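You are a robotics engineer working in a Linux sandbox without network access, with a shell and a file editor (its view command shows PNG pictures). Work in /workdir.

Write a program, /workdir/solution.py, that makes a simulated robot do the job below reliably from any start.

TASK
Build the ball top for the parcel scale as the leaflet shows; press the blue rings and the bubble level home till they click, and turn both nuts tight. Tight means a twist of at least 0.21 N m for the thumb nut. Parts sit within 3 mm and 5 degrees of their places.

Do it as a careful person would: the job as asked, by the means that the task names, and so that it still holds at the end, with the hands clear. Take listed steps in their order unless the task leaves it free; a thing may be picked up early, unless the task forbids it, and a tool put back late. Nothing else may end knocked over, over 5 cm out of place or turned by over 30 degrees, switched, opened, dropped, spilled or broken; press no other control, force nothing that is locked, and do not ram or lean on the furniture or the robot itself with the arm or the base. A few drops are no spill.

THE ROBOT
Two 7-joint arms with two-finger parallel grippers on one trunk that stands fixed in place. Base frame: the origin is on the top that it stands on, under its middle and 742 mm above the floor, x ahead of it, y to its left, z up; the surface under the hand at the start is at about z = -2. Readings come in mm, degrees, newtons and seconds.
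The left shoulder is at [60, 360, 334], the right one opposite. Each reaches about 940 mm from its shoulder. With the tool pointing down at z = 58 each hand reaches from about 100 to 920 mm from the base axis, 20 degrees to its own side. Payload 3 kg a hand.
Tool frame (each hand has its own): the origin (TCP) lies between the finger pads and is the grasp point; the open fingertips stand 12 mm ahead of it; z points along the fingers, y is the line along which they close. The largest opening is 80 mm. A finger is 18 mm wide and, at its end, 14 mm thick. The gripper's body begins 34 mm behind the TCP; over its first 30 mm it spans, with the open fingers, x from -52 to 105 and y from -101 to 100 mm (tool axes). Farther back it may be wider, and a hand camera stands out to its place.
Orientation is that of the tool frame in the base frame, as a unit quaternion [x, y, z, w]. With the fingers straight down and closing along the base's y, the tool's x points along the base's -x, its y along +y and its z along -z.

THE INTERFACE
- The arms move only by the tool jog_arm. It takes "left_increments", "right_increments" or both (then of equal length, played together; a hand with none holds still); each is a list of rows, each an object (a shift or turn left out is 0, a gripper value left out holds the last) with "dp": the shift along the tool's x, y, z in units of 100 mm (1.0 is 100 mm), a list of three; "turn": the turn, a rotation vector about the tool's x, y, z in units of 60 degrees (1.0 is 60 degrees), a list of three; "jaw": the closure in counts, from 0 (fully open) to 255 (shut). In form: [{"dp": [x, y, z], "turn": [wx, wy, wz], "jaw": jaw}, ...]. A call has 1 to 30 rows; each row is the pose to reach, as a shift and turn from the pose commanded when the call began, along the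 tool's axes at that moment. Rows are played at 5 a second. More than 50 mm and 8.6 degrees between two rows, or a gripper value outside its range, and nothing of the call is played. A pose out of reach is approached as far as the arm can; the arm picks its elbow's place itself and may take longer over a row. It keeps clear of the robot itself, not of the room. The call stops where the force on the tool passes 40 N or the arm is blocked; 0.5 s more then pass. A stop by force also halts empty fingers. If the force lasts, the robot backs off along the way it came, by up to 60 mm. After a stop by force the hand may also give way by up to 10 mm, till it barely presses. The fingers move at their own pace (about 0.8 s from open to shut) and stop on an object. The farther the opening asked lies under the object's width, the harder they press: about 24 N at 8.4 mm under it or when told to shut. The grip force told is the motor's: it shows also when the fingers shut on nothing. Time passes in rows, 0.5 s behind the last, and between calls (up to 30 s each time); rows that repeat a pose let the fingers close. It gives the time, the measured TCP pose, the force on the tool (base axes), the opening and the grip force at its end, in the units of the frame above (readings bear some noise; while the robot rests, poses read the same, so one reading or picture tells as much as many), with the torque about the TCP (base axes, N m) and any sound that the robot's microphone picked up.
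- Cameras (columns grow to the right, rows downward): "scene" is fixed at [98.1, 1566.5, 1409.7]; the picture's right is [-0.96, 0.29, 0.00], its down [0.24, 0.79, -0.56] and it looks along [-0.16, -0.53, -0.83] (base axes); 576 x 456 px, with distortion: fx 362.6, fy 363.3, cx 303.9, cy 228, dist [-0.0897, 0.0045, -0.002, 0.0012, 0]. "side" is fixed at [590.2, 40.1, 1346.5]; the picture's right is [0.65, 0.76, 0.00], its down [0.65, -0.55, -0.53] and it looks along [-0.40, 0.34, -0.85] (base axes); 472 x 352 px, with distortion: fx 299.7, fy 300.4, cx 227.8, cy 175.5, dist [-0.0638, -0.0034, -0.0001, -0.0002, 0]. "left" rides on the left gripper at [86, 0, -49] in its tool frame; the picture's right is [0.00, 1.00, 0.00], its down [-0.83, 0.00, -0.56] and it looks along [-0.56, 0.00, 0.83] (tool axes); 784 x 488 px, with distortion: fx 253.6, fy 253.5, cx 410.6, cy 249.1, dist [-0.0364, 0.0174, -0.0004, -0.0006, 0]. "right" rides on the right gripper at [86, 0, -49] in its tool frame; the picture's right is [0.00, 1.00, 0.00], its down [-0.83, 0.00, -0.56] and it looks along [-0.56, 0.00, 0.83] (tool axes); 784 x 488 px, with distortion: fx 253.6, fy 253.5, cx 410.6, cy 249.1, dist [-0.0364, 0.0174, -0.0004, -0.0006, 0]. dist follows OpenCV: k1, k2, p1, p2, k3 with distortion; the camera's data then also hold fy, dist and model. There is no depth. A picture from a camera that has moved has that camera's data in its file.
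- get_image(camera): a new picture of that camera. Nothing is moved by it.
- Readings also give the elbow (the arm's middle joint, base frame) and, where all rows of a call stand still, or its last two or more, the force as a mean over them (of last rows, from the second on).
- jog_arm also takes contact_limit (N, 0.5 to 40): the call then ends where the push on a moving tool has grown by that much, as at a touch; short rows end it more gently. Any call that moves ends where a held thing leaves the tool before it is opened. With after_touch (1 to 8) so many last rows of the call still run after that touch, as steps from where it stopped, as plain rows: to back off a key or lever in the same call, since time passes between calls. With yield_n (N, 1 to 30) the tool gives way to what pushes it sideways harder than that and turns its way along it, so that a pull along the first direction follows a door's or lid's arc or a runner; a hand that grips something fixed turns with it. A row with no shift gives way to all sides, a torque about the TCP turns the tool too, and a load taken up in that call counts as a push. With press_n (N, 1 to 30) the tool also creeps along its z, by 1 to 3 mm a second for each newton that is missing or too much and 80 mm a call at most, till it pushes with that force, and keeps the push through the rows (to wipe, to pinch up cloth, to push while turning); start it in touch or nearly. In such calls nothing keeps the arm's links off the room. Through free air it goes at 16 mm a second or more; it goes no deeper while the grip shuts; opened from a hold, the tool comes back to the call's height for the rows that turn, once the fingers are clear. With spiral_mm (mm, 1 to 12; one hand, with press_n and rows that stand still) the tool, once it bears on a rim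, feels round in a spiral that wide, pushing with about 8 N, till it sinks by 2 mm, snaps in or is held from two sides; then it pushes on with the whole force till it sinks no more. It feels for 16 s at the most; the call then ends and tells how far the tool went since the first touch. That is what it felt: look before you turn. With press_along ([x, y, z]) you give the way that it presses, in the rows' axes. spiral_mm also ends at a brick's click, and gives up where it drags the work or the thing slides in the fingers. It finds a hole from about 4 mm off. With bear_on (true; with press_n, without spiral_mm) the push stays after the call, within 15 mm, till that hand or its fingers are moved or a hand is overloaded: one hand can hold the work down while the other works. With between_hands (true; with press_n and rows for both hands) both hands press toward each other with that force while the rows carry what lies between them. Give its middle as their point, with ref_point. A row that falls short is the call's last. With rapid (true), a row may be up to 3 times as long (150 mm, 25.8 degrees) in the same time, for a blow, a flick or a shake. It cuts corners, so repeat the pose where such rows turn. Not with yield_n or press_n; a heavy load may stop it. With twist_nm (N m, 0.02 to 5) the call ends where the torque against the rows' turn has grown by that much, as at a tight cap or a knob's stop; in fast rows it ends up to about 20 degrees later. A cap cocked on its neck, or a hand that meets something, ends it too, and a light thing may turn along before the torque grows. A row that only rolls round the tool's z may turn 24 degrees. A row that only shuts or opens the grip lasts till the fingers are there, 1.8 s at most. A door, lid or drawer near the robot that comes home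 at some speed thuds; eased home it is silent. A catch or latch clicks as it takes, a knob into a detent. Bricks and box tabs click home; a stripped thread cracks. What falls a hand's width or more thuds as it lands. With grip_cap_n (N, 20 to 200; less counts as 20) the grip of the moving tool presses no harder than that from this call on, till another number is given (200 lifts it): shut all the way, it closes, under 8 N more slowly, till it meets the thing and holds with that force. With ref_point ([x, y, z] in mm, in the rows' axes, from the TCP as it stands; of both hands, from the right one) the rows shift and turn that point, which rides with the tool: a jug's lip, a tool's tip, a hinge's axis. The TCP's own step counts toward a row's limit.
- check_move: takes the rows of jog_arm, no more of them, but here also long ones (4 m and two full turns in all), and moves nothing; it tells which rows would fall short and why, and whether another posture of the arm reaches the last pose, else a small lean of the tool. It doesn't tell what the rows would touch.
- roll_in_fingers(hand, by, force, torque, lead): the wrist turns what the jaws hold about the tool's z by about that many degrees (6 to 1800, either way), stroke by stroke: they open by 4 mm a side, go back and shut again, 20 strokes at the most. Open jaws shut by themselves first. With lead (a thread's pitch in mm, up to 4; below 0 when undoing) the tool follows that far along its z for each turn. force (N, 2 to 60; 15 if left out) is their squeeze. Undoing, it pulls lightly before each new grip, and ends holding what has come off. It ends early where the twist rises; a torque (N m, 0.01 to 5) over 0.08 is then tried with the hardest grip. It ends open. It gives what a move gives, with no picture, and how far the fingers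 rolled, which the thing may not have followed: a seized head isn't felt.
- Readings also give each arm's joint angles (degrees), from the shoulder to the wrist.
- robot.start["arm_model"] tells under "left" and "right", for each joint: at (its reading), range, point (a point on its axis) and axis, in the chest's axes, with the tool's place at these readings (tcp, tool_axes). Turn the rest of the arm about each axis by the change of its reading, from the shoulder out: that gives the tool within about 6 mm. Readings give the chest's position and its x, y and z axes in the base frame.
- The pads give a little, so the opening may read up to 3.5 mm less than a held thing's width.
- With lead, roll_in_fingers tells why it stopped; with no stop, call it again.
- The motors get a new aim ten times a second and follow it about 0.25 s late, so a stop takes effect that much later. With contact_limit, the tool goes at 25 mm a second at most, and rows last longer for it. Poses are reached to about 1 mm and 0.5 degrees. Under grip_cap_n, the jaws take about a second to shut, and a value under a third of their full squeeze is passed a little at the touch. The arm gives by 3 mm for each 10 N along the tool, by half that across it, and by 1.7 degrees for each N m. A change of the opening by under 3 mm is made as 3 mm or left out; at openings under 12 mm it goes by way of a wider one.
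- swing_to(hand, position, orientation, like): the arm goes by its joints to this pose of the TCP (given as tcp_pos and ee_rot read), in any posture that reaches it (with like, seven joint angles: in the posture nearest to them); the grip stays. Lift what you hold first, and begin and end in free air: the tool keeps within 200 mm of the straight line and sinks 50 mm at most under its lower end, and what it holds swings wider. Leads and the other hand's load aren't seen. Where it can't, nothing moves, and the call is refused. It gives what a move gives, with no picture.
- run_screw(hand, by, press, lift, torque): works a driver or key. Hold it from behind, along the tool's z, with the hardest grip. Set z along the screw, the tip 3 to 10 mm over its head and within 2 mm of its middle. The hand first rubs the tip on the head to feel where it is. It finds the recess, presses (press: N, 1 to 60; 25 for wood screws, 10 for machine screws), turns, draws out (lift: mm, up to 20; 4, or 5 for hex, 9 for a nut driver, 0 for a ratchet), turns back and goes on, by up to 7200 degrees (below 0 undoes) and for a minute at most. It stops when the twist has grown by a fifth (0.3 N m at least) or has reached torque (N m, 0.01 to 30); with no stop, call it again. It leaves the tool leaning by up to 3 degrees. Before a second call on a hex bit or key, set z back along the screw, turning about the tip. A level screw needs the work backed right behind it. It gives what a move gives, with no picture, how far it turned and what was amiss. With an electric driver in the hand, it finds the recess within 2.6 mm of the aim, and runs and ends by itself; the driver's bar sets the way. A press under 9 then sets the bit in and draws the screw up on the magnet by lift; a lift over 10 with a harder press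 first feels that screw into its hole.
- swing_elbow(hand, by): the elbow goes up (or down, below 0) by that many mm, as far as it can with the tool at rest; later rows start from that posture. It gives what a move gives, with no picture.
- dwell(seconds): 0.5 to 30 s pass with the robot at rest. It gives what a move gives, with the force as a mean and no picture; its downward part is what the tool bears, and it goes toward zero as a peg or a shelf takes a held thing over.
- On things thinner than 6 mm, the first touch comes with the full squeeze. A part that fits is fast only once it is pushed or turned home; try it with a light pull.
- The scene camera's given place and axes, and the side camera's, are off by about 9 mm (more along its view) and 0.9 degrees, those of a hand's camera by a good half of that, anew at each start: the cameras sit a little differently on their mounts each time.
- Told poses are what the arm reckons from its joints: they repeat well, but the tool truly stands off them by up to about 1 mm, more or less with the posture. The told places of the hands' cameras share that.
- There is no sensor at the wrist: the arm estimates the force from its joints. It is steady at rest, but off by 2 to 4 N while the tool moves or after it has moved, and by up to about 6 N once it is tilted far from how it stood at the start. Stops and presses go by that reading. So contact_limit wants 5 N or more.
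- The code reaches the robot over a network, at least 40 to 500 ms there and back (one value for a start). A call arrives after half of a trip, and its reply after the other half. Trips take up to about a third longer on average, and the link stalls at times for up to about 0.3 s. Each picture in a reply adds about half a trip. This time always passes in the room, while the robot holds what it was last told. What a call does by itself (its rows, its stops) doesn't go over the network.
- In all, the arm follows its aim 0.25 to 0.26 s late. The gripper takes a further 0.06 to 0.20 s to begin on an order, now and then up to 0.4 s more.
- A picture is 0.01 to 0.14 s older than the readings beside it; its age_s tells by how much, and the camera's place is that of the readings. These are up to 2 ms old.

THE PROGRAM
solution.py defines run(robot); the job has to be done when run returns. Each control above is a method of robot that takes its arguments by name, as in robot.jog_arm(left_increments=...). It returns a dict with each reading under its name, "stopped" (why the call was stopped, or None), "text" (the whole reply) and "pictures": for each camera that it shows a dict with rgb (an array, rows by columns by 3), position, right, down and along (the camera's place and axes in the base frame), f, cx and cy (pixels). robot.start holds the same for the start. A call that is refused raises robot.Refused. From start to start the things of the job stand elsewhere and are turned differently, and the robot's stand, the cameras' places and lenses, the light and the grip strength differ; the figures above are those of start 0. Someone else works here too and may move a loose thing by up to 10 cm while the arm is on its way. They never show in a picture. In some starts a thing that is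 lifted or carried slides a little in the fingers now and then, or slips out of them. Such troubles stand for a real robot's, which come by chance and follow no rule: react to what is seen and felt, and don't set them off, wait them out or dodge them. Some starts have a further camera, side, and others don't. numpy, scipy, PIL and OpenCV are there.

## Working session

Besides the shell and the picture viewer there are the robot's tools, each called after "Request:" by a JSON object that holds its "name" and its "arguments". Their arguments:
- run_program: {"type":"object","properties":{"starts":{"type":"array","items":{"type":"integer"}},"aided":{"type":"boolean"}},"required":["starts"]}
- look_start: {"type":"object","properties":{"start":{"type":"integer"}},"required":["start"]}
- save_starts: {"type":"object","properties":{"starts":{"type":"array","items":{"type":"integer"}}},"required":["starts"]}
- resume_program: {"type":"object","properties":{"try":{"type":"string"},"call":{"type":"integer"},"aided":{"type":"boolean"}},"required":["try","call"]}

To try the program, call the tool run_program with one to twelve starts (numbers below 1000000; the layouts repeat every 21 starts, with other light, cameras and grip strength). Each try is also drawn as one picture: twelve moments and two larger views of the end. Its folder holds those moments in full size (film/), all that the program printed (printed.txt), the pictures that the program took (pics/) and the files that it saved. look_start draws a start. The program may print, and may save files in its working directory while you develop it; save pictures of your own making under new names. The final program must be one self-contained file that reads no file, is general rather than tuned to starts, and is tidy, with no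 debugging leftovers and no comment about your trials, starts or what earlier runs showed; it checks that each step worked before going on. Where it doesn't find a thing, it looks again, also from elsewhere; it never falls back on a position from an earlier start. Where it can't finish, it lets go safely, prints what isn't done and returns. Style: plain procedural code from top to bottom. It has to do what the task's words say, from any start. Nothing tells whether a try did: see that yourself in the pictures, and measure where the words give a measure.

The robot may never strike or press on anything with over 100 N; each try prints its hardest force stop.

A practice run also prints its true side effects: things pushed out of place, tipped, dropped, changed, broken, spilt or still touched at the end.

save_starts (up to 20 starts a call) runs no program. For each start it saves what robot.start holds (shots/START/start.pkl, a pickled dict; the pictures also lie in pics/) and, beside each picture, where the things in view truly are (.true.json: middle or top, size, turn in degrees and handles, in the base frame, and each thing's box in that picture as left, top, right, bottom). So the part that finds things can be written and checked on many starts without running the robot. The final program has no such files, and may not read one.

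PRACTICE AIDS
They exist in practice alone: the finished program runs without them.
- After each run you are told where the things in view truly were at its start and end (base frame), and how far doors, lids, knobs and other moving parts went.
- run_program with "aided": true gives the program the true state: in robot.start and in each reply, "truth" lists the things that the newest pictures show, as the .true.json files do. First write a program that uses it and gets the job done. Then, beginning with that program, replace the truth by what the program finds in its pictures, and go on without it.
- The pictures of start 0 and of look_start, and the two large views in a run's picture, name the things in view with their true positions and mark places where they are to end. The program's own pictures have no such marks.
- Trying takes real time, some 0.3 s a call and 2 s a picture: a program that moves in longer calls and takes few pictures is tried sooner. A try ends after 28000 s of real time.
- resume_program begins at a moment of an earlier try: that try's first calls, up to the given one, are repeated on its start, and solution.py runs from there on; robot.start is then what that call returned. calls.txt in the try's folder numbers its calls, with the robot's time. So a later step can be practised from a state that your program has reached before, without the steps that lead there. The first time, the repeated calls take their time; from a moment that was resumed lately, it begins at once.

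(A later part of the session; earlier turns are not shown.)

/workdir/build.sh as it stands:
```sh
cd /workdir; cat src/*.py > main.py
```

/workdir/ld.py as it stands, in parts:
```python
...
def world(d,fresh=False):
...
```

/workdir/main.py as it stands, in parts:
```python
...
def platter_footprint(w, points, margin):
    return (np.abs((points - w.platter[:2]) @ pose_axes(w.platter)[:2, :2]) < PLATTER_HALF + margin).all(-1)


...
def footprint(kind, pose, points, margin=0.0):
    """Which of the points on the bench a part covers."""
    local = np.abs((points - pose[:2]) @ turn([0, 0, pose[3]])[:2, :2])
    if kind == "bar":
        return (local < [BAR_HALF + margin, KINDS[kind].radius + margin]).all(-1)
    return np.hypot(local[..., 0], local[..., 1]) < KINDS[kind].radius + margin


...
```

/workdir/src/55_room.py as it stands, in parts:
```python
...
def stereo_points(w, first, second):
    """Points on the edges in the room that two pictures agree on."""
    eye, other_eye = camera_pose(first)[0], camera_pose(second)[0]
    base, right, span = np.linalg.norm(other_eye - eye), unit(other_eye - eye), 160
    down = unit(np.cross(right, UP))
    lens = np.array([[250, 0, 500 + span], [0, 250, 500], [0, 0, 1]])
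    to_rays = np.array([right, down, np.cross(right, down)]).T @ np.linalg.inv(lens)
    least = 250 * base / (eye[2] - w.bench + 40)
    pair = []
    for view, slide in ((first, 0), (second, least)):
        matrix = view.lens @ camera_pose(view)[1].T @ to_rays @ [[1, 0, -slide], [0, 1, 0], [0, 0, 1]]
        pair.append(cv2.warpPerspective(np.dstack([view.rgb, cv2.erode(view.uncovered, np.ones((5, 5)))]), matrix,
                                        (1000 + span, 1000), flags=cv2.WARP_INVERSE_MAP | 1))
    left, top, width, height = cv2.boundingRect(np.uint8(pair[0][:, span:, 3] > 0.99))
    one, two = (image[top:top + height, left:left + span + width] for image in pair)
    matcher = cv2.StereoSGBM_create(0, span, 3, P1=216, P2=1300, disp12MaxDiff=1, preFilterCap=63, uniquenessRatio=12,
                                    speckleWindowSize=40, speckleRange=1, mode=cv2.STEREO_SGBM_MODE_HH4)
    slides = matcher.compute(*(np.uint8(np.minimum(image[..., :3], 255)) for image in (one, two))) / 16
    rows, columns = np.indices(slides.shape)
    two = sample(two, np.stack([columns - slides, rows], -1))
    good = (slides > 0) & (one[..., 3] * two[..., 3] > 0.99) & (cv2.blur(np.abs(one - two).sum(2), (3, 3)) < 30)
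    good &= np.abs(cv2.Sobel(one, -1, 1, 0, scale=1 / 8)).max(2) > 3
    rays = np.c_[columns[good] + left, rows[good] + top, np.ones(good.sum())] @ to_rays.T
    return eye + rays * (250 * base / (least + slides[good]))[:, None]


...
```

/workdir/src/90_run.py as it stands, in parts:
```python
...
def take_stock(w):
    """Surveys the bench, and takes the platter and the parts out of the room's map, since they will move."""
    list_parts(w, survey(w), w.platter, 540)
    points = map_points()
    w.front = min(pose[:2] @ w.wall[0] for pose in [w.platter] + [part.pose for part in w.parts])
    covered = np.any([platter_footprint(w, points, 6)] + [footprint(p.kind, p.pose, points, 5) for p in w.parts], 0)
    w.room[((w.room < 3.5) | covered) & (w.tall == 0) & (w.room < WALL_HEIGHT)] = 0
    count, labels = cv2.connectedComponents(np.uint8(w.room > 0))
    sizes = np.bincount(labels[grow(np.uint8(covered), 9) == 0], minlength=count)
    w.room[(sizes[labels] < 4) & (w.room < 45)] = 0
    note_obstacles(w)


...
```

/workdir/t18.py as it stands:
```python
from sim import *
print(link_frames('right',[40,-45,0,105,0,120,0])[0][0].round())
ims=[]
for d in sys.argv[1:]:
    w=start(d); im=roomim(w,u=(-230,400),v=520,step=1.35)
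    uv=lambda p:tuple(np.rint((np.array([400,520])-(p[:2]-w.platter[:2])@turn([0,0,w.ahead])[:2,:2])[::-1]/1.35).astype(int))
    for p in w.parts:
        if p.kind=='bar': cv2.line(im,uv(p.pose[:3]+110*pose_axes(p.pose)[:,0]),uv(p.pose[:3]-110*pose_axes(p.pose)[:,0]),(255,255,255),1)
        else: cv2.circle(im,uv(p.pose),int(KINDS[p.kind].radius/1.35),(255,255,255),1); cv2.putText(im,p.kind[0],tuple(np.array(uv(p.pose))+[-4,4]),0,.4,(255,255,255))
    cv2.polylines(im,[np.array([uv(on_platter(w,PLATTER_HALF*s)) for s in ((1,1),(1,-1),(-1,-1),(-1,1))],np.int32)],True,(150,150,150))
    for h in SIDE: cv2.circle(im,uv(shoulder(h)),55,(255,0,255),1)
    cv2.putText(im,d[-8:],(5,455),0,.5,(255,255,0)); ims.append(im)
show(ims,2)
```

View /workdir/v/a.png

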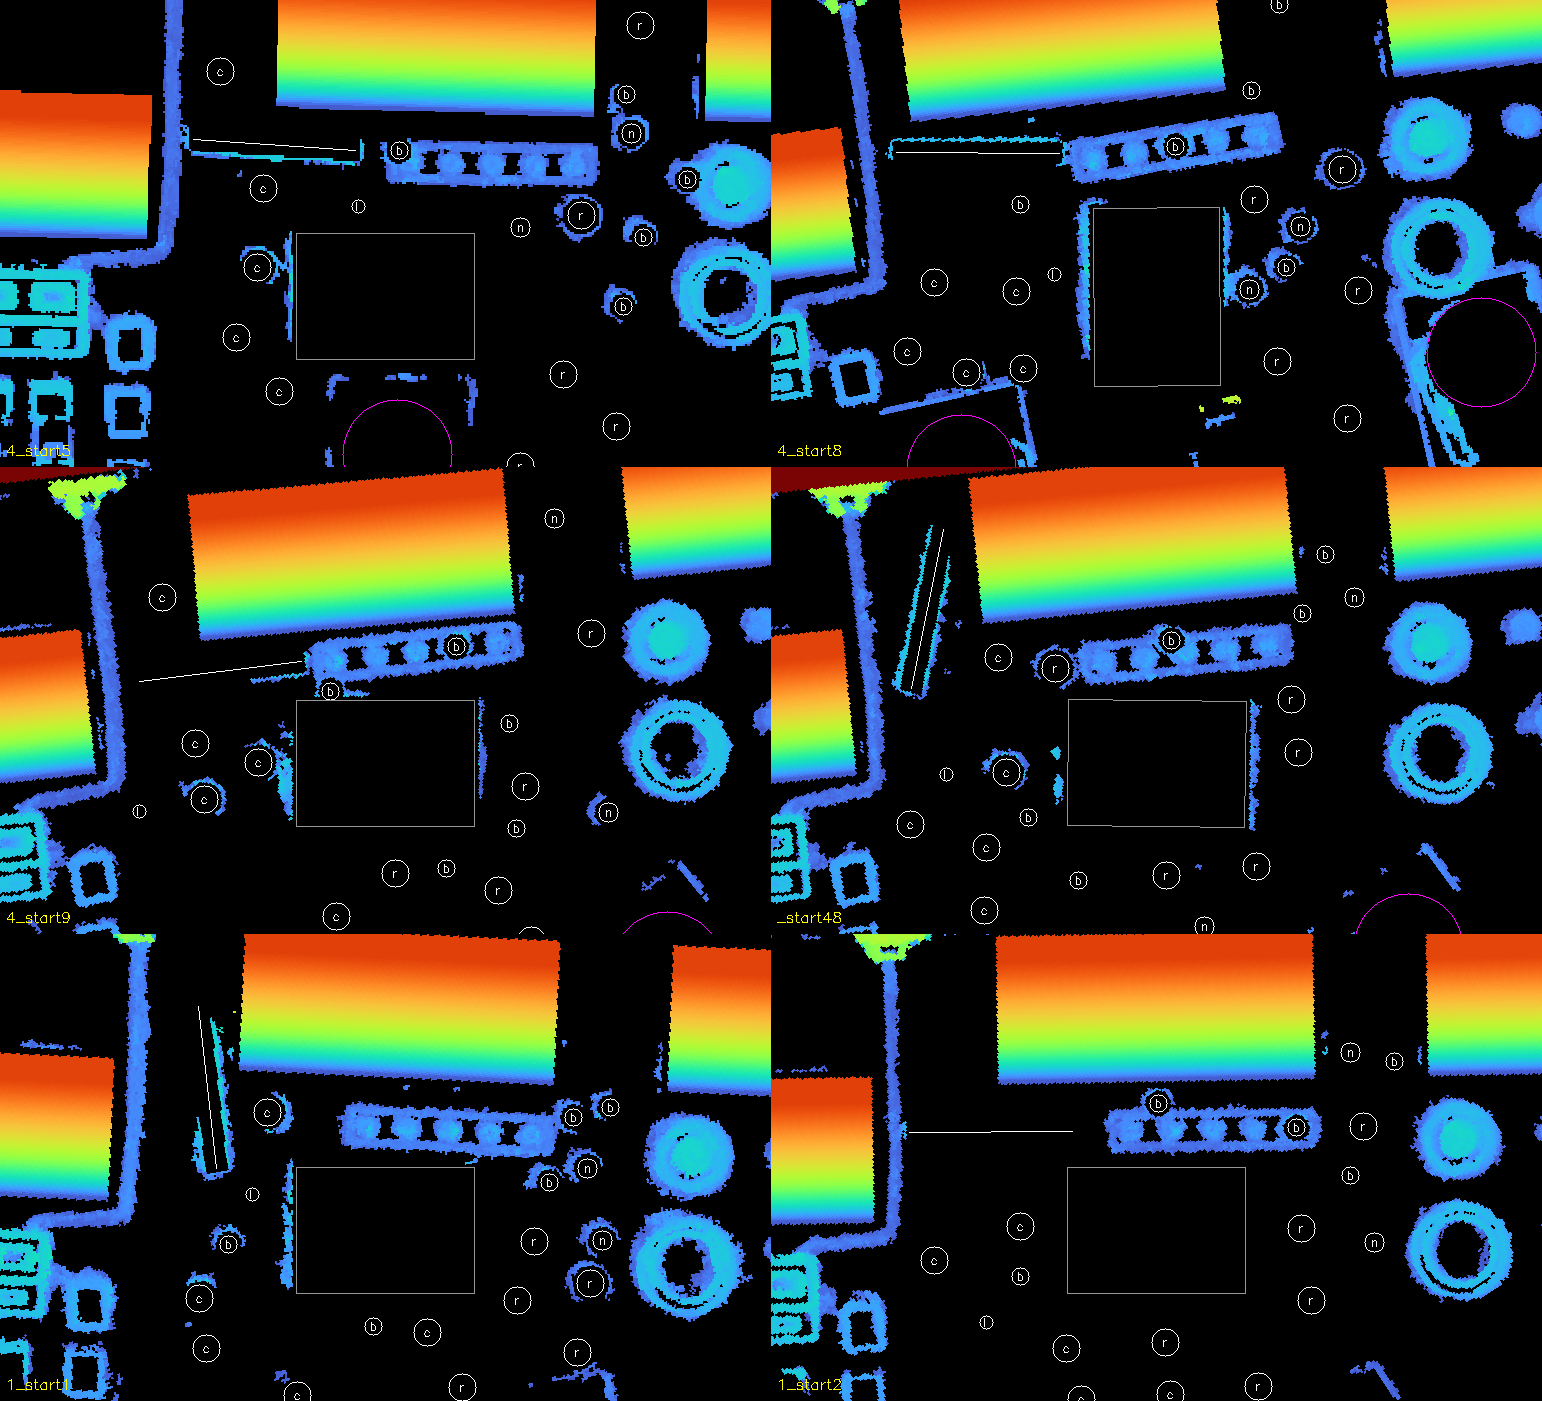

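```bash
cd /workdir && python - <<'E'
s=open('src/55_room.py').read()
s=s.replace('''    good &= np.abs(cv2.Sobel(one, -1, 1, 0, scale=1 / 8)).max(2) > 3
''','''    across, along = (np.abs(cv2.Sobel(one, -1, *order, scale=1 / 8)).max(2) for order in ((1, 0), (0, 1)))
    slope = np.hypot(across, along)
    good &= (across > 3) & (across > 0.4 * slope) & (slope > 0.8 * cv2.dilate(slope, np.ones((5, 5))))
''')
open('src/55_room.py','w').write(s)
s=open('src/90_run.py').read()
s=s.replace("platter_footprint(w, points, 6)] + [footprint(p.kind, p.pose, points, 5)","platter_footprint(w, points, 10)] + [footprint(p.kind, p.pose, points, 8)")
open('src/90_run.py','w').write(s)
E
sh build.sh; rm runs/*/world.pkl; cat > mk.py <<'E'
from ld import *
for d in sys.argv[1:]: world(d)
E
(python mk.py runs/014_start{5,8,9} >/dev/null & python mk.py runs/014_start48 runs/021_start{1,2} > /dev/null; wait); python t18.py runs/014_start{5,8,9,48} runs/021_start{1,2} >/dev/null
```

```text
(no output)
```

View /workdir/v/a.png

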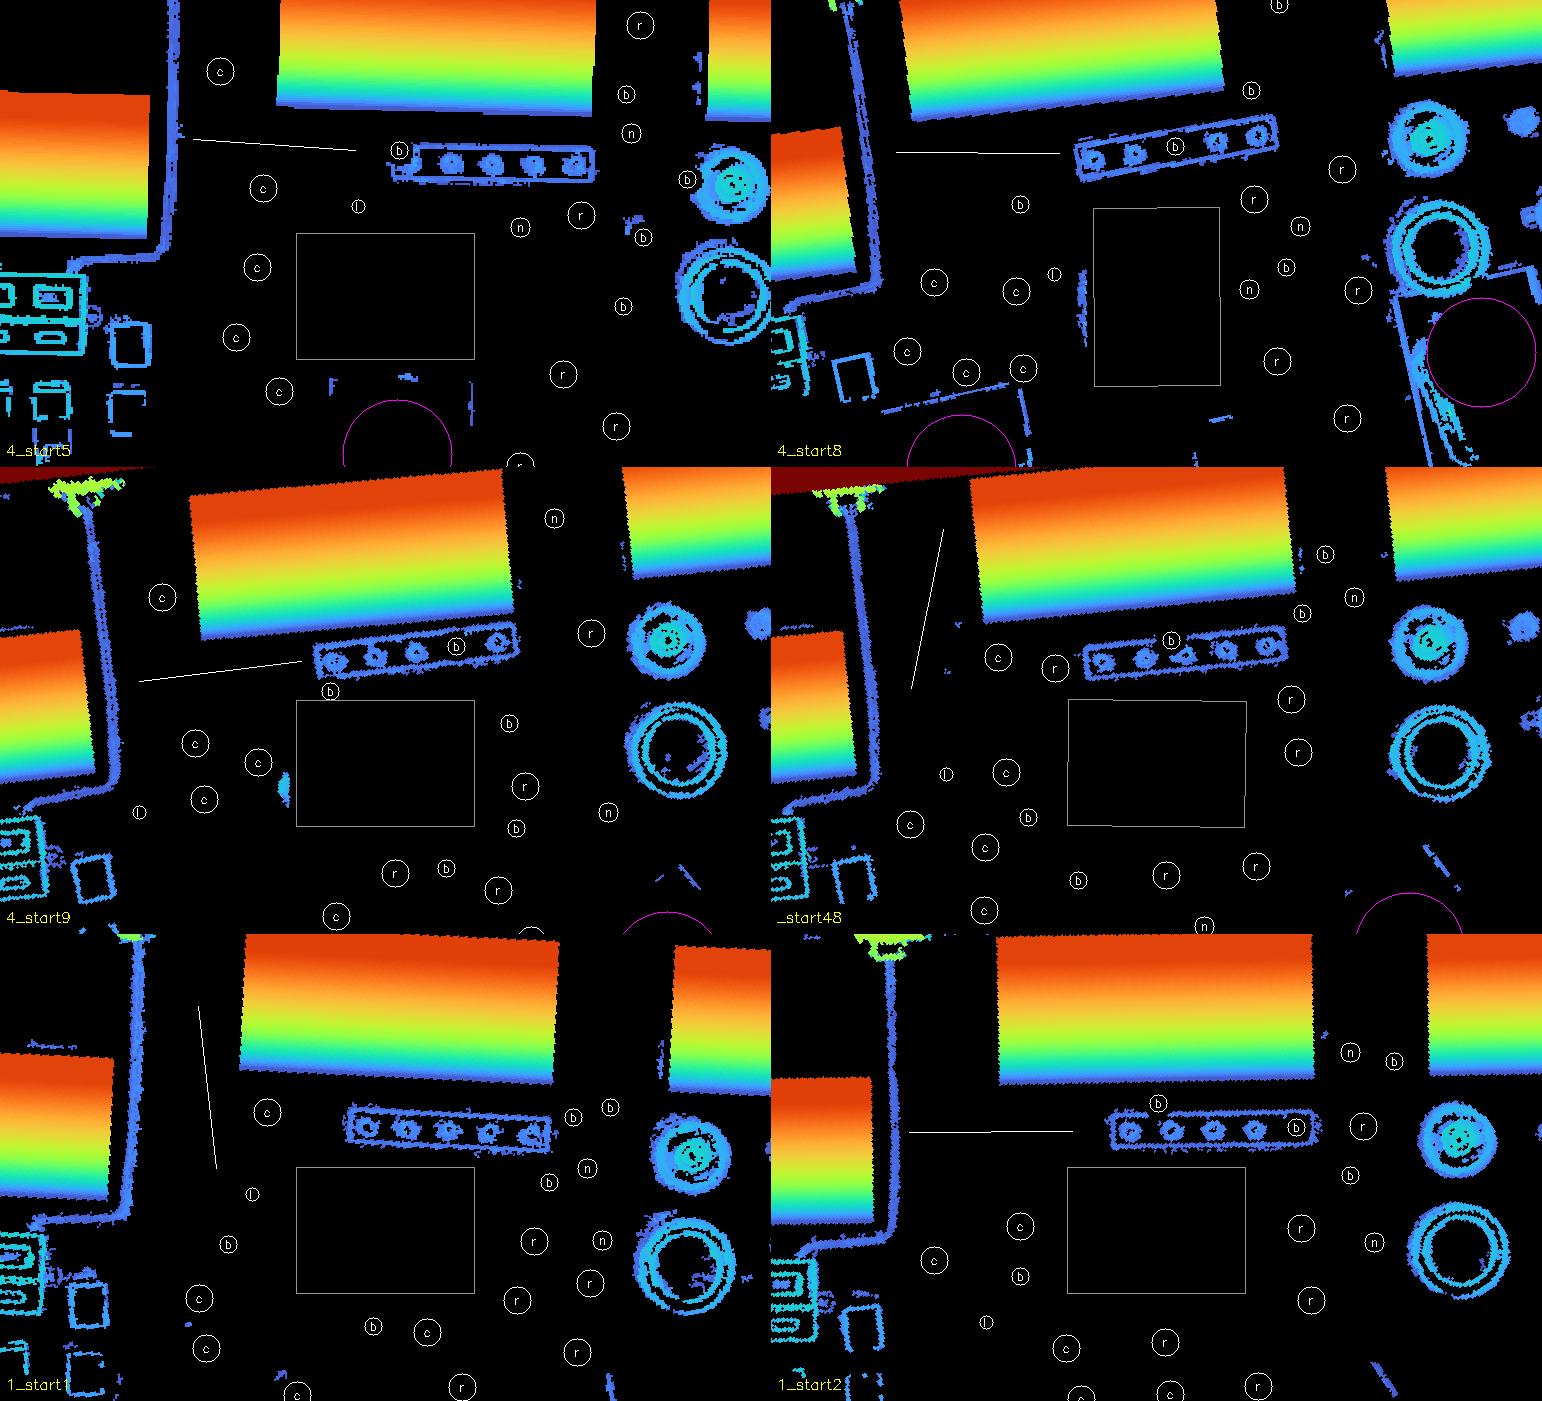

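```bash
cd /workdir && wc -l src/*.py && cat src/00_head.py src/10_geometry.py
```

```text
   87 src/00_head.py
   75 src/10_geometry.py
  178 src/20_planning.py
  108 src/30_motion.py
  232 src/40_camera.py
   58 src/50_platter.py
  154 src/55_room.py
  153 src/60_parts.py
  201 src/70_pick.py
  197 src/80_place.py
   83 src/90_run.py
 1526 total
"""Builds the ball top: cups, balls, rings, bubble level, stop bar and thumb nuts, in the leaflet's order.

Lengths are in mm, angles in degrees, places in the base frame unless a name says otherwise.
"""
from types import SimpleNamespace

import cv2
import numpy as np
from scipy.optimize import least_squares
from scipy.spatial.transform import Rotation

UP = np.array([0.0, 0.0, 1.0])
TOOL_DOWN = np.diag([-1.0, 1.0, -1.0])

# The right arm as (link offset, joint offset, twist) per joint; the left arm is its mirror image.
LINKS = [(0, 334, 0), (0, 0, -90), (0, 316, 90), (82.5, 0, 90), (-82.5, 384, -90), (0, 0, 90), (88, 207, 90)]
JOINT_SIGN = np.array([1, 1, 1, -1, 1, -1, 1])
JOINT_ZERO = np.array([0, 0, 0, 0, 0, 180, 180])
JOINT_RANGE = np.array([[-164, -99, -164, 6, -164, -33, -209], [164, 99, 164, 174, 164, 179, 119]], float)
EASY_POSTURE = np.array([0, -10, 0, 130, 0, 50, -20], float)
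SIDE = {"left": 1, "right": -1}
OTHER = {"left": "right", "right": "left"}
# Spheres that wrap an arm: (link, x, y, z in that link's frame, radius). Link 6 is the tool frame.
SPHERES = np.array([
    (0, 0, -75, 0, 62), (0, 0, -30, -20, 62), (0, 0, -35, -70, 60), (0, 0, -5, -120, 60), (0, 0, 0, -170, 60),
    (1, 0, 0, 75, 62), (1, 0, -20, 30, 62), (1, 0, -70, 35, 60), (1, 0, -120, 5, 60), (1, 0, -170, 0, 60),
    (2, 0, 0, -100, 60), (2, 30, 25, -50, 58), (2, 82, 60, 0, 57),
    (3, 0, 0, 0, 57), (3, 0, 0, 60, 57), (3, -50, 45, 25, 58), (3, -82, 95, 0, 60),
    (4, 0, 0, -220, 60), (4, 0, 50, -175, 50), (4, 0, 80, -125, 36), (4, 0, 90, -70, 38), (4, 0, 70, 0, 60),
    (5, 0, 0, 0, 54), (5, 85, -10, 0, 52), (5, 85, 35, 0, 54),
    (6, 0, 0, -135, 52), (6, 0, 55, -125, 36), (6, 0, -55, -125, 36), (6, 0, 72, -66, 40), (6, 0, -72, -66, 40),
    (6, 0, 25, -66, 42), (6, 0, -25, -66, 42), (6, 50, 0, -85, 28), (6, 90, 0, -62, 34), (6, 0, 0, -15, 32)], float)
FIRST_WRIST_SPHERE, FIRST_HAND_SPHERE = 20, 25
# Spheres that wrap the arms' bases and the mast between them.
FIXED_SPHERES = np.array(
    [(x, y, z, r) for y in (360, -360) for x, z, r in ((60, 35, 74), (60, 95, 68), (-20, 40, 85))]
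    + [(0, 0, 20, 64), (55, 0, 90, 32), (0, 0, 90, 38), (-80, 0, 90, 45), (-130, 0, 890, 90)]
    + [(-15 - 0.24 * rise, 0, 100 + rise, 36) for rise in range(50, 800, 50)], float)
BODY_MARGIN = 38.0
CAMERA_IN_TOOL, CAMERA_SLANT = np.array([86.0, 0.0, -49.0]), 34.0
MOUNT_SPREAD = [4, 4, 7, 0.5, 0.5, 0.5]
FINGERTIP, FINGER_POINTS = 12.0, 42
LIFT, HOVER = 80.0, 50.0

# Height maps of the bench.
CELL, MAP_CORNER, MAP_SHAPE = 3.0, np.array([-450.0, -900.0]), (600, 780)
MARGINS = (0, 3, 7, 14, 28)
# What it costs a plan when the fingers or the palm keep only so many of the margins.
FINGER_CRAMP, PALM_CRAMP = np.array([np.inf, 4, 1.2, 0.4, 0.1, 0]), np.array([np.inf, 9, 4, 1.5, 0.4, 0])
TALLEST_THING, WALL_HEIGHT = 360.0, 3000.0
# Where the survey looks, as seen from the platter: ahead, to the left, and the camera's yaw and slant.
HIGH_SPOTS = [(240 + 45 * (-1) ** k, 480 - 120 * k, 8 * k - 32, 26) for k in range(9)]
LOW_SPOTS = ([(-130 - 45 * (-1) ** k, 105 * k - 315, 36 - 12 * k, 4) for k in range(7)] + [(-40, 370, -20, 12)]
             + [(120 - 45 * (-1) ** k, 360 - 103 * k, 0, 16) for k in range(8)])
GAP_SPOTS = [(190, 330, -50, 12), (270, 270, -75, 12)]
HIGH_SURVEY, LOW_SURVEY = 560.0, 330.0

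# The platter, in its own frame; heights count from the bench.
PLATTER_HALF, PLATTER_TOP, STUD_TOP = np.array([120.0, 85.0]), 30.0, 67.0
CUP_HOLES = [(-80, 20), (80, 20), (0, -8), (-80, -52), (80, -52)]
LEVEL_HOLE, BAR_SPOT = (0, -63), (0, 70)
STUDS = [(-90, 70), (90, 70)]
CUP_HOLE_RADIUS, LEVEL_HOLE_RADIUS = 15.35, 10.5

# The parts. A part is gripped at the height grip over its base, and then the opening reads width. Its base first meets
# the platter or what is on it at the height entry, and ends at the height seat. Rims are circles (radius, height).
KINDS = {
    "cup": SimpleNamespace(spots=CUP_HOLES, radius=19.0, height=32.0, width=36.7, grip=26.5, entry=30.0, seat=10.0,
                           lean=24, rims=[(12.9, 31.7, 0), (15.9, 32.2, -1), (14.9, 2.2, 1)]),
    "ball": SimpleNamespace(spots=CUP_HOLES, radius=12.5, height=25.0, width=23.5, grip=17.0, entry=42.0, seat=25.5,
                            lean=24, rims=[]),
    "ring": SimpleNamespace(spots=CUP_HOLES, radius=20.0, height=11.5, width=38.6, grip=14.5, entry=44.0, seat=33.0,
                            lean=12, rims=[(11.3, 11.5, 0), (18.7, 11.3, -1), (19.9, 0.1, 1)]),
    "level": SimpleNamespace(spots=[LEVEL_HOLE], radius=10.0, height=20.0, width=18.8, grip=24.0, entry=30.0, seat=20.0,
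                             lean=12, rims=[(7.7, 20, 0), (9.7, 19.9, -1), (9.8, 0.8, 1)]),
    "bar": SimpleNamespace(spots=[BAR_SPOT], radius=10.0, height=26.0, width=19.6, grip=22.0, entry=67.0, seat=30.0,
                           lean=24, rims=[]),
    "nut": SimpleNamespace(spots=STUDS, radius=14.5, height=16.0, width=28.0, grip=18.0, entry=67.0, seat=56.0,
                           lean=0, rims=[(3.1, 16, 0), (13.9, 15.3, -1), (14.05, 5.7, 1)])}
BAR_HALF, BAR_HOLE = 110.0, 90.0
CLICKING = ("ring", "level")
TRAY_HEIGHT = 5.5
NUT_OPENING, TIGHT = 38.0, 0.21


class Unfinished(Exception):
    """A step can't be done; the text says which."""


# ---------------------------------------------------------------- geometry and kinematics

def unit(v):
    v = np.asarray(v, float)
    return v / (np.linalg.norm(v, axis=-1, keepdims=True) + 1e-12)


def turn(vector):
    """The rotation matrix of a rotation vector."""
    return Rotation.from_rotvec(vector, degrees=True).as_matrix()


def turn_vector(matrix):
    return Rotation.from_matrix(matrix).as_rotvec(degrees=True)


def tool_axes(yaw, pitch=0.0):
    """Fingers down, the camera facing along yaw; a positive pitch makes the camera look more steeply."""
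    return turn([0, 0, yaw]) @ turn([0, pitch, 0]) @ TOOL_DOWN


def heading(v):
    return np.degrees(np.arctan2(v[1], v[0]))


def shoulder(hand):
    return np.array([60.0, 360.0 * SIDE[hand], 0.0])


def link_frames(hand, joints):
    """Origins (n, 7, 3) and axes (n, 7, 3, 3) of the links; the last link is the tool."""
    angles = np.radians(np.atleast_2d(joints) * JOINT_SIGN + JOINT_ZERO) * -SIDE[hand]
    cos, sin = np.cos(angles)[..., None], np.sin(angles)[..., None]
    x, y, z = np.eye(3)[:, None] * np.ones((len(angles), 1))
    origin, origins, axes = shoulder(hand), [], []
    for i, (offset, length, twist) in enumerate(LINKS):
        if twist:
            way = np.sign(twist) * -SIDE[hand]
            y, z = way * z, -way * y
        origin = origin + offset * x + length * z
        x, y = cos[:, i] * x + sin[:, i] * y, cos[:, i] * y - sin[:, i] * x
        origins.append(origin)
        axes.append(np.stack([x, y, z], -1))
    return np.stack(origins, 1), np.stack(axes, 1)


def solve_joints(hand, joints, places, axes, steps, ease=0.0):
    """Damped inverse kinematics for many poses at once; ease draws the joints away from their ends."""
    joints = np.array(np.atleast_2d(joints), float)
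    low, high = JOINT_RANGE[0] + 1.5, JOINT_RANGE[1] - 1.5
    for step in range(steps + 1):
        origins, frames = link_frames(hand, joints)
        twist = np.radians(turn_vector(axes @ frames[:, 6].transpose(0, 2, 1)))
        error = np.hstack([(places - origins[:, 6]) / 300, twist])
        if step == steps:
            break
        spin = frames[..., 2] * (JOINT_SIGN * -SIDE[hand])[:, None]
        effect = np.concatenate([np.cross(spin, origins[:, 6:] - origins) / 300, spin], 2)
        drift = np.zeros_like(joints)
        if step < steps - 6:
            push = np.clip(low + 20 - joints, 0, None) - np.clip(joints - high + 20, 0, None)
            drift = ease * np.radians(push + (EASY_POSTURE - joints) * [0, 0.1, 0.3, 0, 0.1, 0, 0])
        wanted = error - np.einsum("njk,nj->nk", effect, drift)
        normal = effect.transpose(0, 2, 1) @ effect + 3e-4 * np.eye(6)
        change = np.degrees(drift + (effect @ np.linalg.solve(normal, wanted[..., None]))[..., 0])
        change /= np.maximum(np.abs(change).max(1, keepdims=True) / 20, 1)
        joints = np.clip(joints + change, low, high)
    return joints, np.linalg.norm(error, axis=1) < 0.001


def arm_spheres(hand, origins, frames):
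    link, local = SPHERES[:, 0].astype(int), SPHERES[:, 1:4] * [1, -SIDE[hand], 1]
    return origins[:, link] + (frames[:, link] @ local[..., None])[..., 0]
```

```bash
cd /workdir && cat src/20_planning.py src/30_motion.py
```

```text
# ---------------------------------------------------------------- clearance and planning

def cells(points):
    index = np.rint((np.asarray(points)[..., :2] - MAP_CORNER) / CELL).astype(int)
    return np.clip(index[..., 0], 0, MAP_SHAPE[0] - 1), np.clip(index[..., 1], 0, MAP_SHAPE[1] - 1)


def map_points():
    return MAP_CORNER + CELL * np.stack(np.indices(MAP_SHAPE), -1)


def grow(heights, radius):
    reach = np.arange(-int(radius / CELL + 0.5), int(radius / CELL + 0.5) + 1) * CELL
    return cv2.dilate(heights, (np.hypot(*np.meshgrid(reach, reach)) <= radius + CELL / 2).astype(np.uint8))


def set_obstacles(w, heights):
    """Keeps a height map, grown by each of the margins for the hand and by a link's radius for the arm."""
    heights = heights.astype(np.float32)
    w.hand_maps = [grow(heights, margin) for margin in MARGINS]
    w.arm_map = np.maximum(grow(heights, 40) + 62, grow(heights, 66) + 35)


def hand_outline(opening):
    """Points on the underside and the flanks of the hand, in the tool frame."""
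    finger = [(0, 12), (7, 12), (14, 12), (14, 0), (15, -10), (21, -22), (28, -34)]
    camera = [(42, -72), (56, -64), (70, -52), (79, -46), (88, -41), (97, -55), (107, -70)]
    points = [(x, s * (opening / 2 + y), z) for s in (1, -1) for x in (-9, 0, 9) for y, z in finger]
    points += [(x, y, -34) for x in (-16, -5, 5, 16) for y in np.linspace(-90, 90, 17)]
    points += [(x, y, -52) for x in (-21, 21) for y in np.linspace(-90, 90, 13)]
    points += [(x, y, -52) for x in (-20, -7, 7, 20) for y in (-102, 102)]
    points += [(x, y, -90) for x in (-31, 31) for y in (-100, 0, 100)]
    points += [(x, y, z) for y in (-19, -6, 6, 19) for x, z in camera]
    points += [(x, y, -35) for x in (-29, -41, -53) for y in (-11, 0, 11)]
    return np.array(points, float)


def hand_room(w, places, axes, outline, below=0.7):
    """For each tool pose, how many of the margins the outline keeps from all things; 0 is a collision.

    The share below of each margin is also kept downward.
    """
    points = places[:, None] + outline @ axes.transpose(0, 2, 1)
    index, height = cells(points), points[..., 2] - w.bench
    return sum((height - below * m > grown[index]).all(1).astype(int) for m, grown in zip(MARGINS, w.hand_maps))


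def sphere_gap(centres, radii, others, other_radii):
    square = (centres ** 2).sum(-1)[..., None] + (others ** 2).sum(-1)[..., None, :]
    distance = np.sqrt(np.maximum(square - 2 * centres @ np.swapaxes(others, -1, -2), 0))
    return (distance - radii[:, None] - other_radii).min((-1, -2))


def arm_gap(w, hand, joints, other_joints):
    """For each posture, the least gap from the arm to the robot's other parts and to the room."""
    centres, radii = arm_spheres(hand, *link_frames(hand, joints)), SPHERES[:, 4]
    other = arm_spheres(OTHER[hand], *link_frames(OTHER[hand], other_joints))[0]
    wrist, palm = FIRST_WRIST_SPHERE, FIRST_HAND_SPHERE
    links = centres[:, 10:palm + 1]
    return np.min([sphere_gap(centres[:, wrist:], radii[wrist:], centres[:, :10], radii[:10]) - BODY_MARGIN,
                   sphere_gap(centres[:, palm:], radii[palm:], centres[:, 10:19], radii[10:19]),
                   sphere_gap(centres[:, 10:], radii[10:], FIXED_SPHERES[:, :3], FIXED_SPHERES[:, 3]) - BODY_MARGIN,
                   sphere_gap(centres[:, 10:], radii[10:], other, radii) - BODY_MARGIN,
                   (links[..., 2] - w.bench - w.arm_map[cells(links)]).min(1)], 0)


def joints_of(w, hand):
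    return np.array(w.reading[hand + "_joint angles"], float)


def pose_of(w, hand):
    return np.array(w.reading[hand + "_tcp_pos"], float), Rotation.from_quat(w.reading[hand + "_ee_rot"]).as_matrix()


def rest_posture(w, hand):
    """The hand drawn in high over its own shoulder, without swinging it round."""
    bearing = np.clip(-SIDE[hand] * heading(pose_of(w, hand)[0] - shoulder(hand)), -90, 60)
    return np.array([bearing, -45.0, 0.0, 105.0, 0.0, 120.0, 0.0])


def find_postures(w, hand, places, axes, retreat, seeds=14):
    """Clear postures for tool poses, from which the tool can also go straight back by retreat.

    Gives the index of each one's pose, its joints at the pose and after the retreat, and how awkward it is.
    """
    index = np.repeat(np.arange(len(places)), seeds)
    places, axes, retreat = places[index], axes[index], np.broadcast_to(retreat, (len(places), 3))[index]
    start = EASY_POSTURE + w.random.uniform(-1, 1, (len(index), 7)) * [0, 40, 90, 30, 160, 40, 0]
    start[::seeds] = EASY_POSTURE
    start[:, 0] = -SIDE[hand] * heading((places - shoulder(hand)).T) - start[:, 2]
    roll = start[:, 0] + start[:, 2] - start[:, 4] + SIDE[hand] * heading(-axes[:, :, 0].T)
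    start[:, 6] = (roll + 225) % 360 - 225
    start[1::seeds] = joints_of(w, hand)
    low, good = solve_joints(hand, start, places, axes, 45, ease=0.3)
    index, low, places, axes, retreat = (a[good] for a in (index, low, places, axes, retreat))
    if not len(index):
        return index, low, low, np.zeros(0)
    resting = rest_posture(w, OTHER[hand])
    high, gap, good = low, arm_gap(w, hand, low, resting), np.ones(len(index), bool)
    for share in (0.25, 0.5, 0.75, 1.0) if retreat.any() else ():
        high, reached = solve_joints(hand, high, places + share * retreat, axes, 4)
        gap, good = np.minimum(gap, arm_gap(w, hand, high, resting)), good & reached
    spare = np.minimum(np.minimum(low, high) - JOINT_RANGE[0], JOINT_RANGE[1] - np.maximum(low, high))
    bend = np.minimum(low, high)[:, 3]
    good &= (gap > 2) & (spare.min(1) > 2) & (bend > 36) & (np.abs(high - low).max(1) < 50)
    cost = (np.clip(1 - spare / [20, 20, 20, 8, 20, 12, 25], 0, 1).sum(1) + np.clip(1 - gap / 30, 0, 1)
            + np.clip((55 - bend) / 20, 0, 1) + np.abs(high - low).max(1) / 100
            + np.abs(high[:, [2, 4]]).sum(1) / 120 + np.abs(high - joints_of(w, hand)).max(1) / 300)
    return index[good], low[good], high[good], cost[good]


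def best_pose(w, hand, places, axes, costs, opening, retreat, unwound=0.0):
    """The cheapest of some tool poses that has room for the hand and a posture for the arm, or None.

    With unwound, postures are preferred from which the wrist can go on turning clockwise.
    """
    outline, best = hand_outline(opening), None
    costs = (costs + FINGER_CRAMP[hand_room(w, places, axes, outline[:FINGER_POINTS], below=0)]
             + PALM_CRAMP[hand_room(w, places, axes, outline[FINGER_POINTS:], below=0.3)])
    order = np.argsort(costs)[:np.isfinite(costs).sum()]
    order = order[np.linalg.norm(places[order] - 207 * axes[order, :, 2] - shoulder(hand) - 334 * UP, axis=1) < 815]
    for batch in (order[k:k + 36] for k in range(0, min(len(order), 360), 36)):
        if best and best.cost < costs[batch[0]] + 0.5:
            break
        index, _, joints, cost = find_postures(w, hand, places[batch], axes[batch], retreat * UP)
        cost += costs[batch[index]] + unwound * (JOINT_RANGE[1, 6] - SIDE[hand] * joints[:, 6]) / 100
        if len(cost) and not (best and best.cost < cost.min()):
            k = batch[index[cost.argmin()]]
            best = SimpleNamespace(hand=hand, index=k, place=places[k], axes=axes[k], opening=opening,
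                                   joints=joints[cost.argmin()], cost=cost.min())
    return best


def way_cost(w, hand, stops, outline):
    """The cost of swinging through these postures one after the other; infinite if something is in the way."""
    sweeps = np.abs(np.diff(stops, axis=0)).max(1)
    legs = [np.linspace(a, b, int(sweep) + 3) for a, b, sweep in zip(stops, stops[1:], sweeps)]
    joints = np.vstack(legs)
    origins, frames = link_frames(hand, joints)
    room = hand_room(w, origins[:, 6], frames[:, 6], outline)
    from_ends = np.abs(joints[:, None] - joints[[0, -1]]).max(2)
    if (room < np.where(from_ends < 8, np.minimum(room[[0, -1]], 3), 4).min(1)).any():
        return np.inf
    gap, heights = arm_gap(w, hand, joints, joints_of(w, OTHER[hand])), origins[:, 6, 2]
    if gap.min() < min(10, gap[0] - 1, gap[-1] - 1) or heights.max() > max(600, heights[0], heights[-1]) + 50:
        return np.inf
    for track in np.split(origins[:, 6], np.cumsum([len(leg) for leg in legs])[:-1]):
        astray = np.linalg.norm(track - np.linspace(track[0], track[-1], len(track)), axis=1).max()
        if astray > 180 or track[:, 2].min() < track[[0, -1], 2].min() - 40:
            return np.inf
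    return sweeps.sum() / 100 + 0.5 * len(stops) + heights.max() / 100 + 2 * np.mean(room < 5)


def find_way(w, hand, goal, outline, detour=False):
    """Postures to swing through to reach the goal: straight, over raised poses or by a detour."""
    ends = np.array([joints_of(w, hand), goal])
    if not detour and np.isfinite(way_cost(w, hand, ends, outline)):
        return ends[1:]
    between = np.array([ends[0], ends.mean(0), ends[1]])
    origins, frames = link_frames(hand, between)
    ways, raised = [], [between]
    for rise in (35, 80, 160, 260):
        lifted = solve_joints(hand, raised[-1], origins[:, 6] + rise * UP, frames[:, 6], 12)[0]
        raised.append(lifted)
        ways += [lifted[pick] for pick in ([0], [1], [2], [0, 2], [0, 1, 2]) if not detour]
    for spread in (0, 15, 30, 50, 70):
        for _ in range(60 if spread else 0):
            lifted = raised[w.random.integers(1, len(raised))].copy()
            lifted[1] += w.random.uniform(0, 1) * (EASY_POSTURE - lifted[1]) * [0, 1, 1, 1, 1, 1, 0]
            lifted[1] = np.clip(lifted[1] + w.random.normal(0, spread / 2, 7), JOINT_RANGE[0] + 5, JOINT_RANGE[1] - 5)
            ways.append(lifted[[w.random.random() < 0.5, True, w.random.random() < 0.5]])
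        costs = [way_cost(w, hand, np.vstack([ends[:1], way, ends[1:]]), outline) for way in ways]
        if np.isfinite(costs).any():
            return np.vstack([ways[int(np.argmin(costs))], ends[1:]])
        ways = []
    return None


# ---------------------------------------------------------------- motion

def jaw_counts(opening):
    return int(np.clip(round(255 * (1 - opening / 80)), 0, 255))


def play(w, hand, rows, **options):
    """Plays rows, keeps track of the commanded pose and tells whether they all ran."""
    place, axes = w.aim[hand]
    w.reading = w.robot.jog_arm(**{hand + "_increments": rows}, **options)
    w.clicked |= any(sound in str(w.reading.get("heard")) for sound in ("snap", "click"))
    whole = not w.reading["stopped"] and "out of reach" not in w.reading["text"]
    shift = axes @ np.array(rows[-1].get("dp", (0, 0, 0))) * 100
    if whole and "press_n" not in options:
        w.aim[hand] = place + shift, axes @ turn(np.array(rows[-1].get("turn", (0, 0, 0))) * 60)
    elif "on the row's line" in w.reading["text"] and "twist_nm" not in options:
        w.aim[hand] = place + unit(shift) * (unit(shift) @ (pose_of(w, hand)[0] - place)), axes
    else:
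        w.aim[hand] = pose_of(w, hand)
    return whole


def move(w, hand, place, axes=None, speed=150.0, opening=None, **options):
    """Goes straight to a pose, at a speed in mm a second."""
    while True:
        start, start_axes = w.aim[hand]
        shift = start_axes.T @ (place - start)
        twist = np.zeros(3) if axes is None else turn_vector(start_axes.T @ axes)
        count = int(max(np.linalg.norm(shift) * 5 / speed, np.linalg.norm(twist) / 8)) + 1
        rows = [{"dp": (shift * k / count / 100).tolist(), "turn": (twist * k / count / 60).tolist()}
                for k in range(1, min(count, 30) + 1)]
        if opening is not None:
            rows[0]["jaw"] = jaw_counts(opening)
        whole = play(w, hand, rows, **options)
        if count <= 30 or not whole:
            return whole


def shift_by(w, hand, shift, **options):
    return move(w, hand, w.aim[hand][0] + shift, **options)


def steer(w, hand, place, axes, **options):
    """Like move, but makes up for how far the tool now stands off its commanded pose."""
    (aimed, aimed_axes), (told, told_axes) = w.aim[hand], pose_of(w, hand)
    return move(w, hand, place + aimed - told, aimed_axes @ told_axes.T @ axes, **options)


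def set_opening(w, hand, opening):
    play(w, hand, [{"jaw": jaw_counts(opening)}])
    return w.reading[hand + "_opening"]


def swing_leg(w, hand, joints, splits=3):
    """Swings straight to a posture, in shorter legs if the robot refuses; tells whether the tool got there."""
    origins, frames = link_frames(hand, joints)
    try:
        w.reading = w.robot.swing_to(hand=hand, position=origins[0, 6].tolist(), like=joints.tolist(),
                                     orientation=Rotation.from_matrix(frames[0, 6]).as_quat().tolist())
    except w.robot.Refused:
        halves = (joints_of(w, hand) + joints) / 2, joints
        return splits > 0 and all(swing_leg(w, hand, stop, splits - 1) for stop in halves)
    w.aim[hand] = pose_of(w, hand) if w.reading["stopped"] else (origins[0, 6], frames[0, 6])
    return not w.reading["stopped"]


def swing(w, hand, goal):
    """Swings the arm, with whatever it holds, to a posture; tells whether it got there."""
    for attempt in range(4):
        outline = np.vstack([hand_outline(w.reading[hand + "_opening"]), w.load[hand]])
        way = find_way(w, hand, goal, outline, detour=attempt > 1)
        if way is None:
            return False
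        for stop, joints in enumerate(way, 1):
            if not swing_leg(w, hand, joints):
                break
            if stop == len(way):
                return True
            planned, taken = link_frames(hand, [joints, joints_of(w, hand)])[0]
            if np.abs(planned - taken).max() > 60:
                break
        if w.reading["stopped"]:
            return False
    return False


def park(w, hand):
    posture = rest_posture(w, hand)
    return np.abs(joints_of(w, hand) - posture).max() < 15 or swing(w, hand, posture)


def look_at(w, hand, spot, height, yaw, slant=12.0):
    """Takes a picture of a spot on the bench from that height, facing about along yaw; None if out of reach."""
    options = [(yaw + a, s) for a in (0, 20, -20, 45, -45, 80, -80, 125, -125, 180) for s in (slant, 0, 22, 36)]
    axes = np.array([tool_axes(y, CAMERA_SLANT - 8 - s) for y, s in options])
    sight = np.array([turn([0, 0, y]) @ [np.tan(np.radians(s)), 0, -1] for y, s in options])
    places = np.array([spot[0], spot[1], w.bench]) - height * sight - axes @ CAMERA_IN_TOOL
    usable = np.flatnonzero(hand_room(w, places, axes, np.vstack([hand_outline(80), w.load[hand]])) >= 4)
    if not len(usable):
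        return None
    index, joints, _, cost = find_postures(w, hand, places[usable], axes[usable], 0.0, seeds=6)
    cost += (np.abs(np.array(options) - [yaw, slant]) @ [1 / 30, 1 / 12])[usable[index]]
    for k in np.argsort(cost)[:4]:
        if swing(w, hand, joints[k]):
            return take_picture(w, hand)
    return None
```

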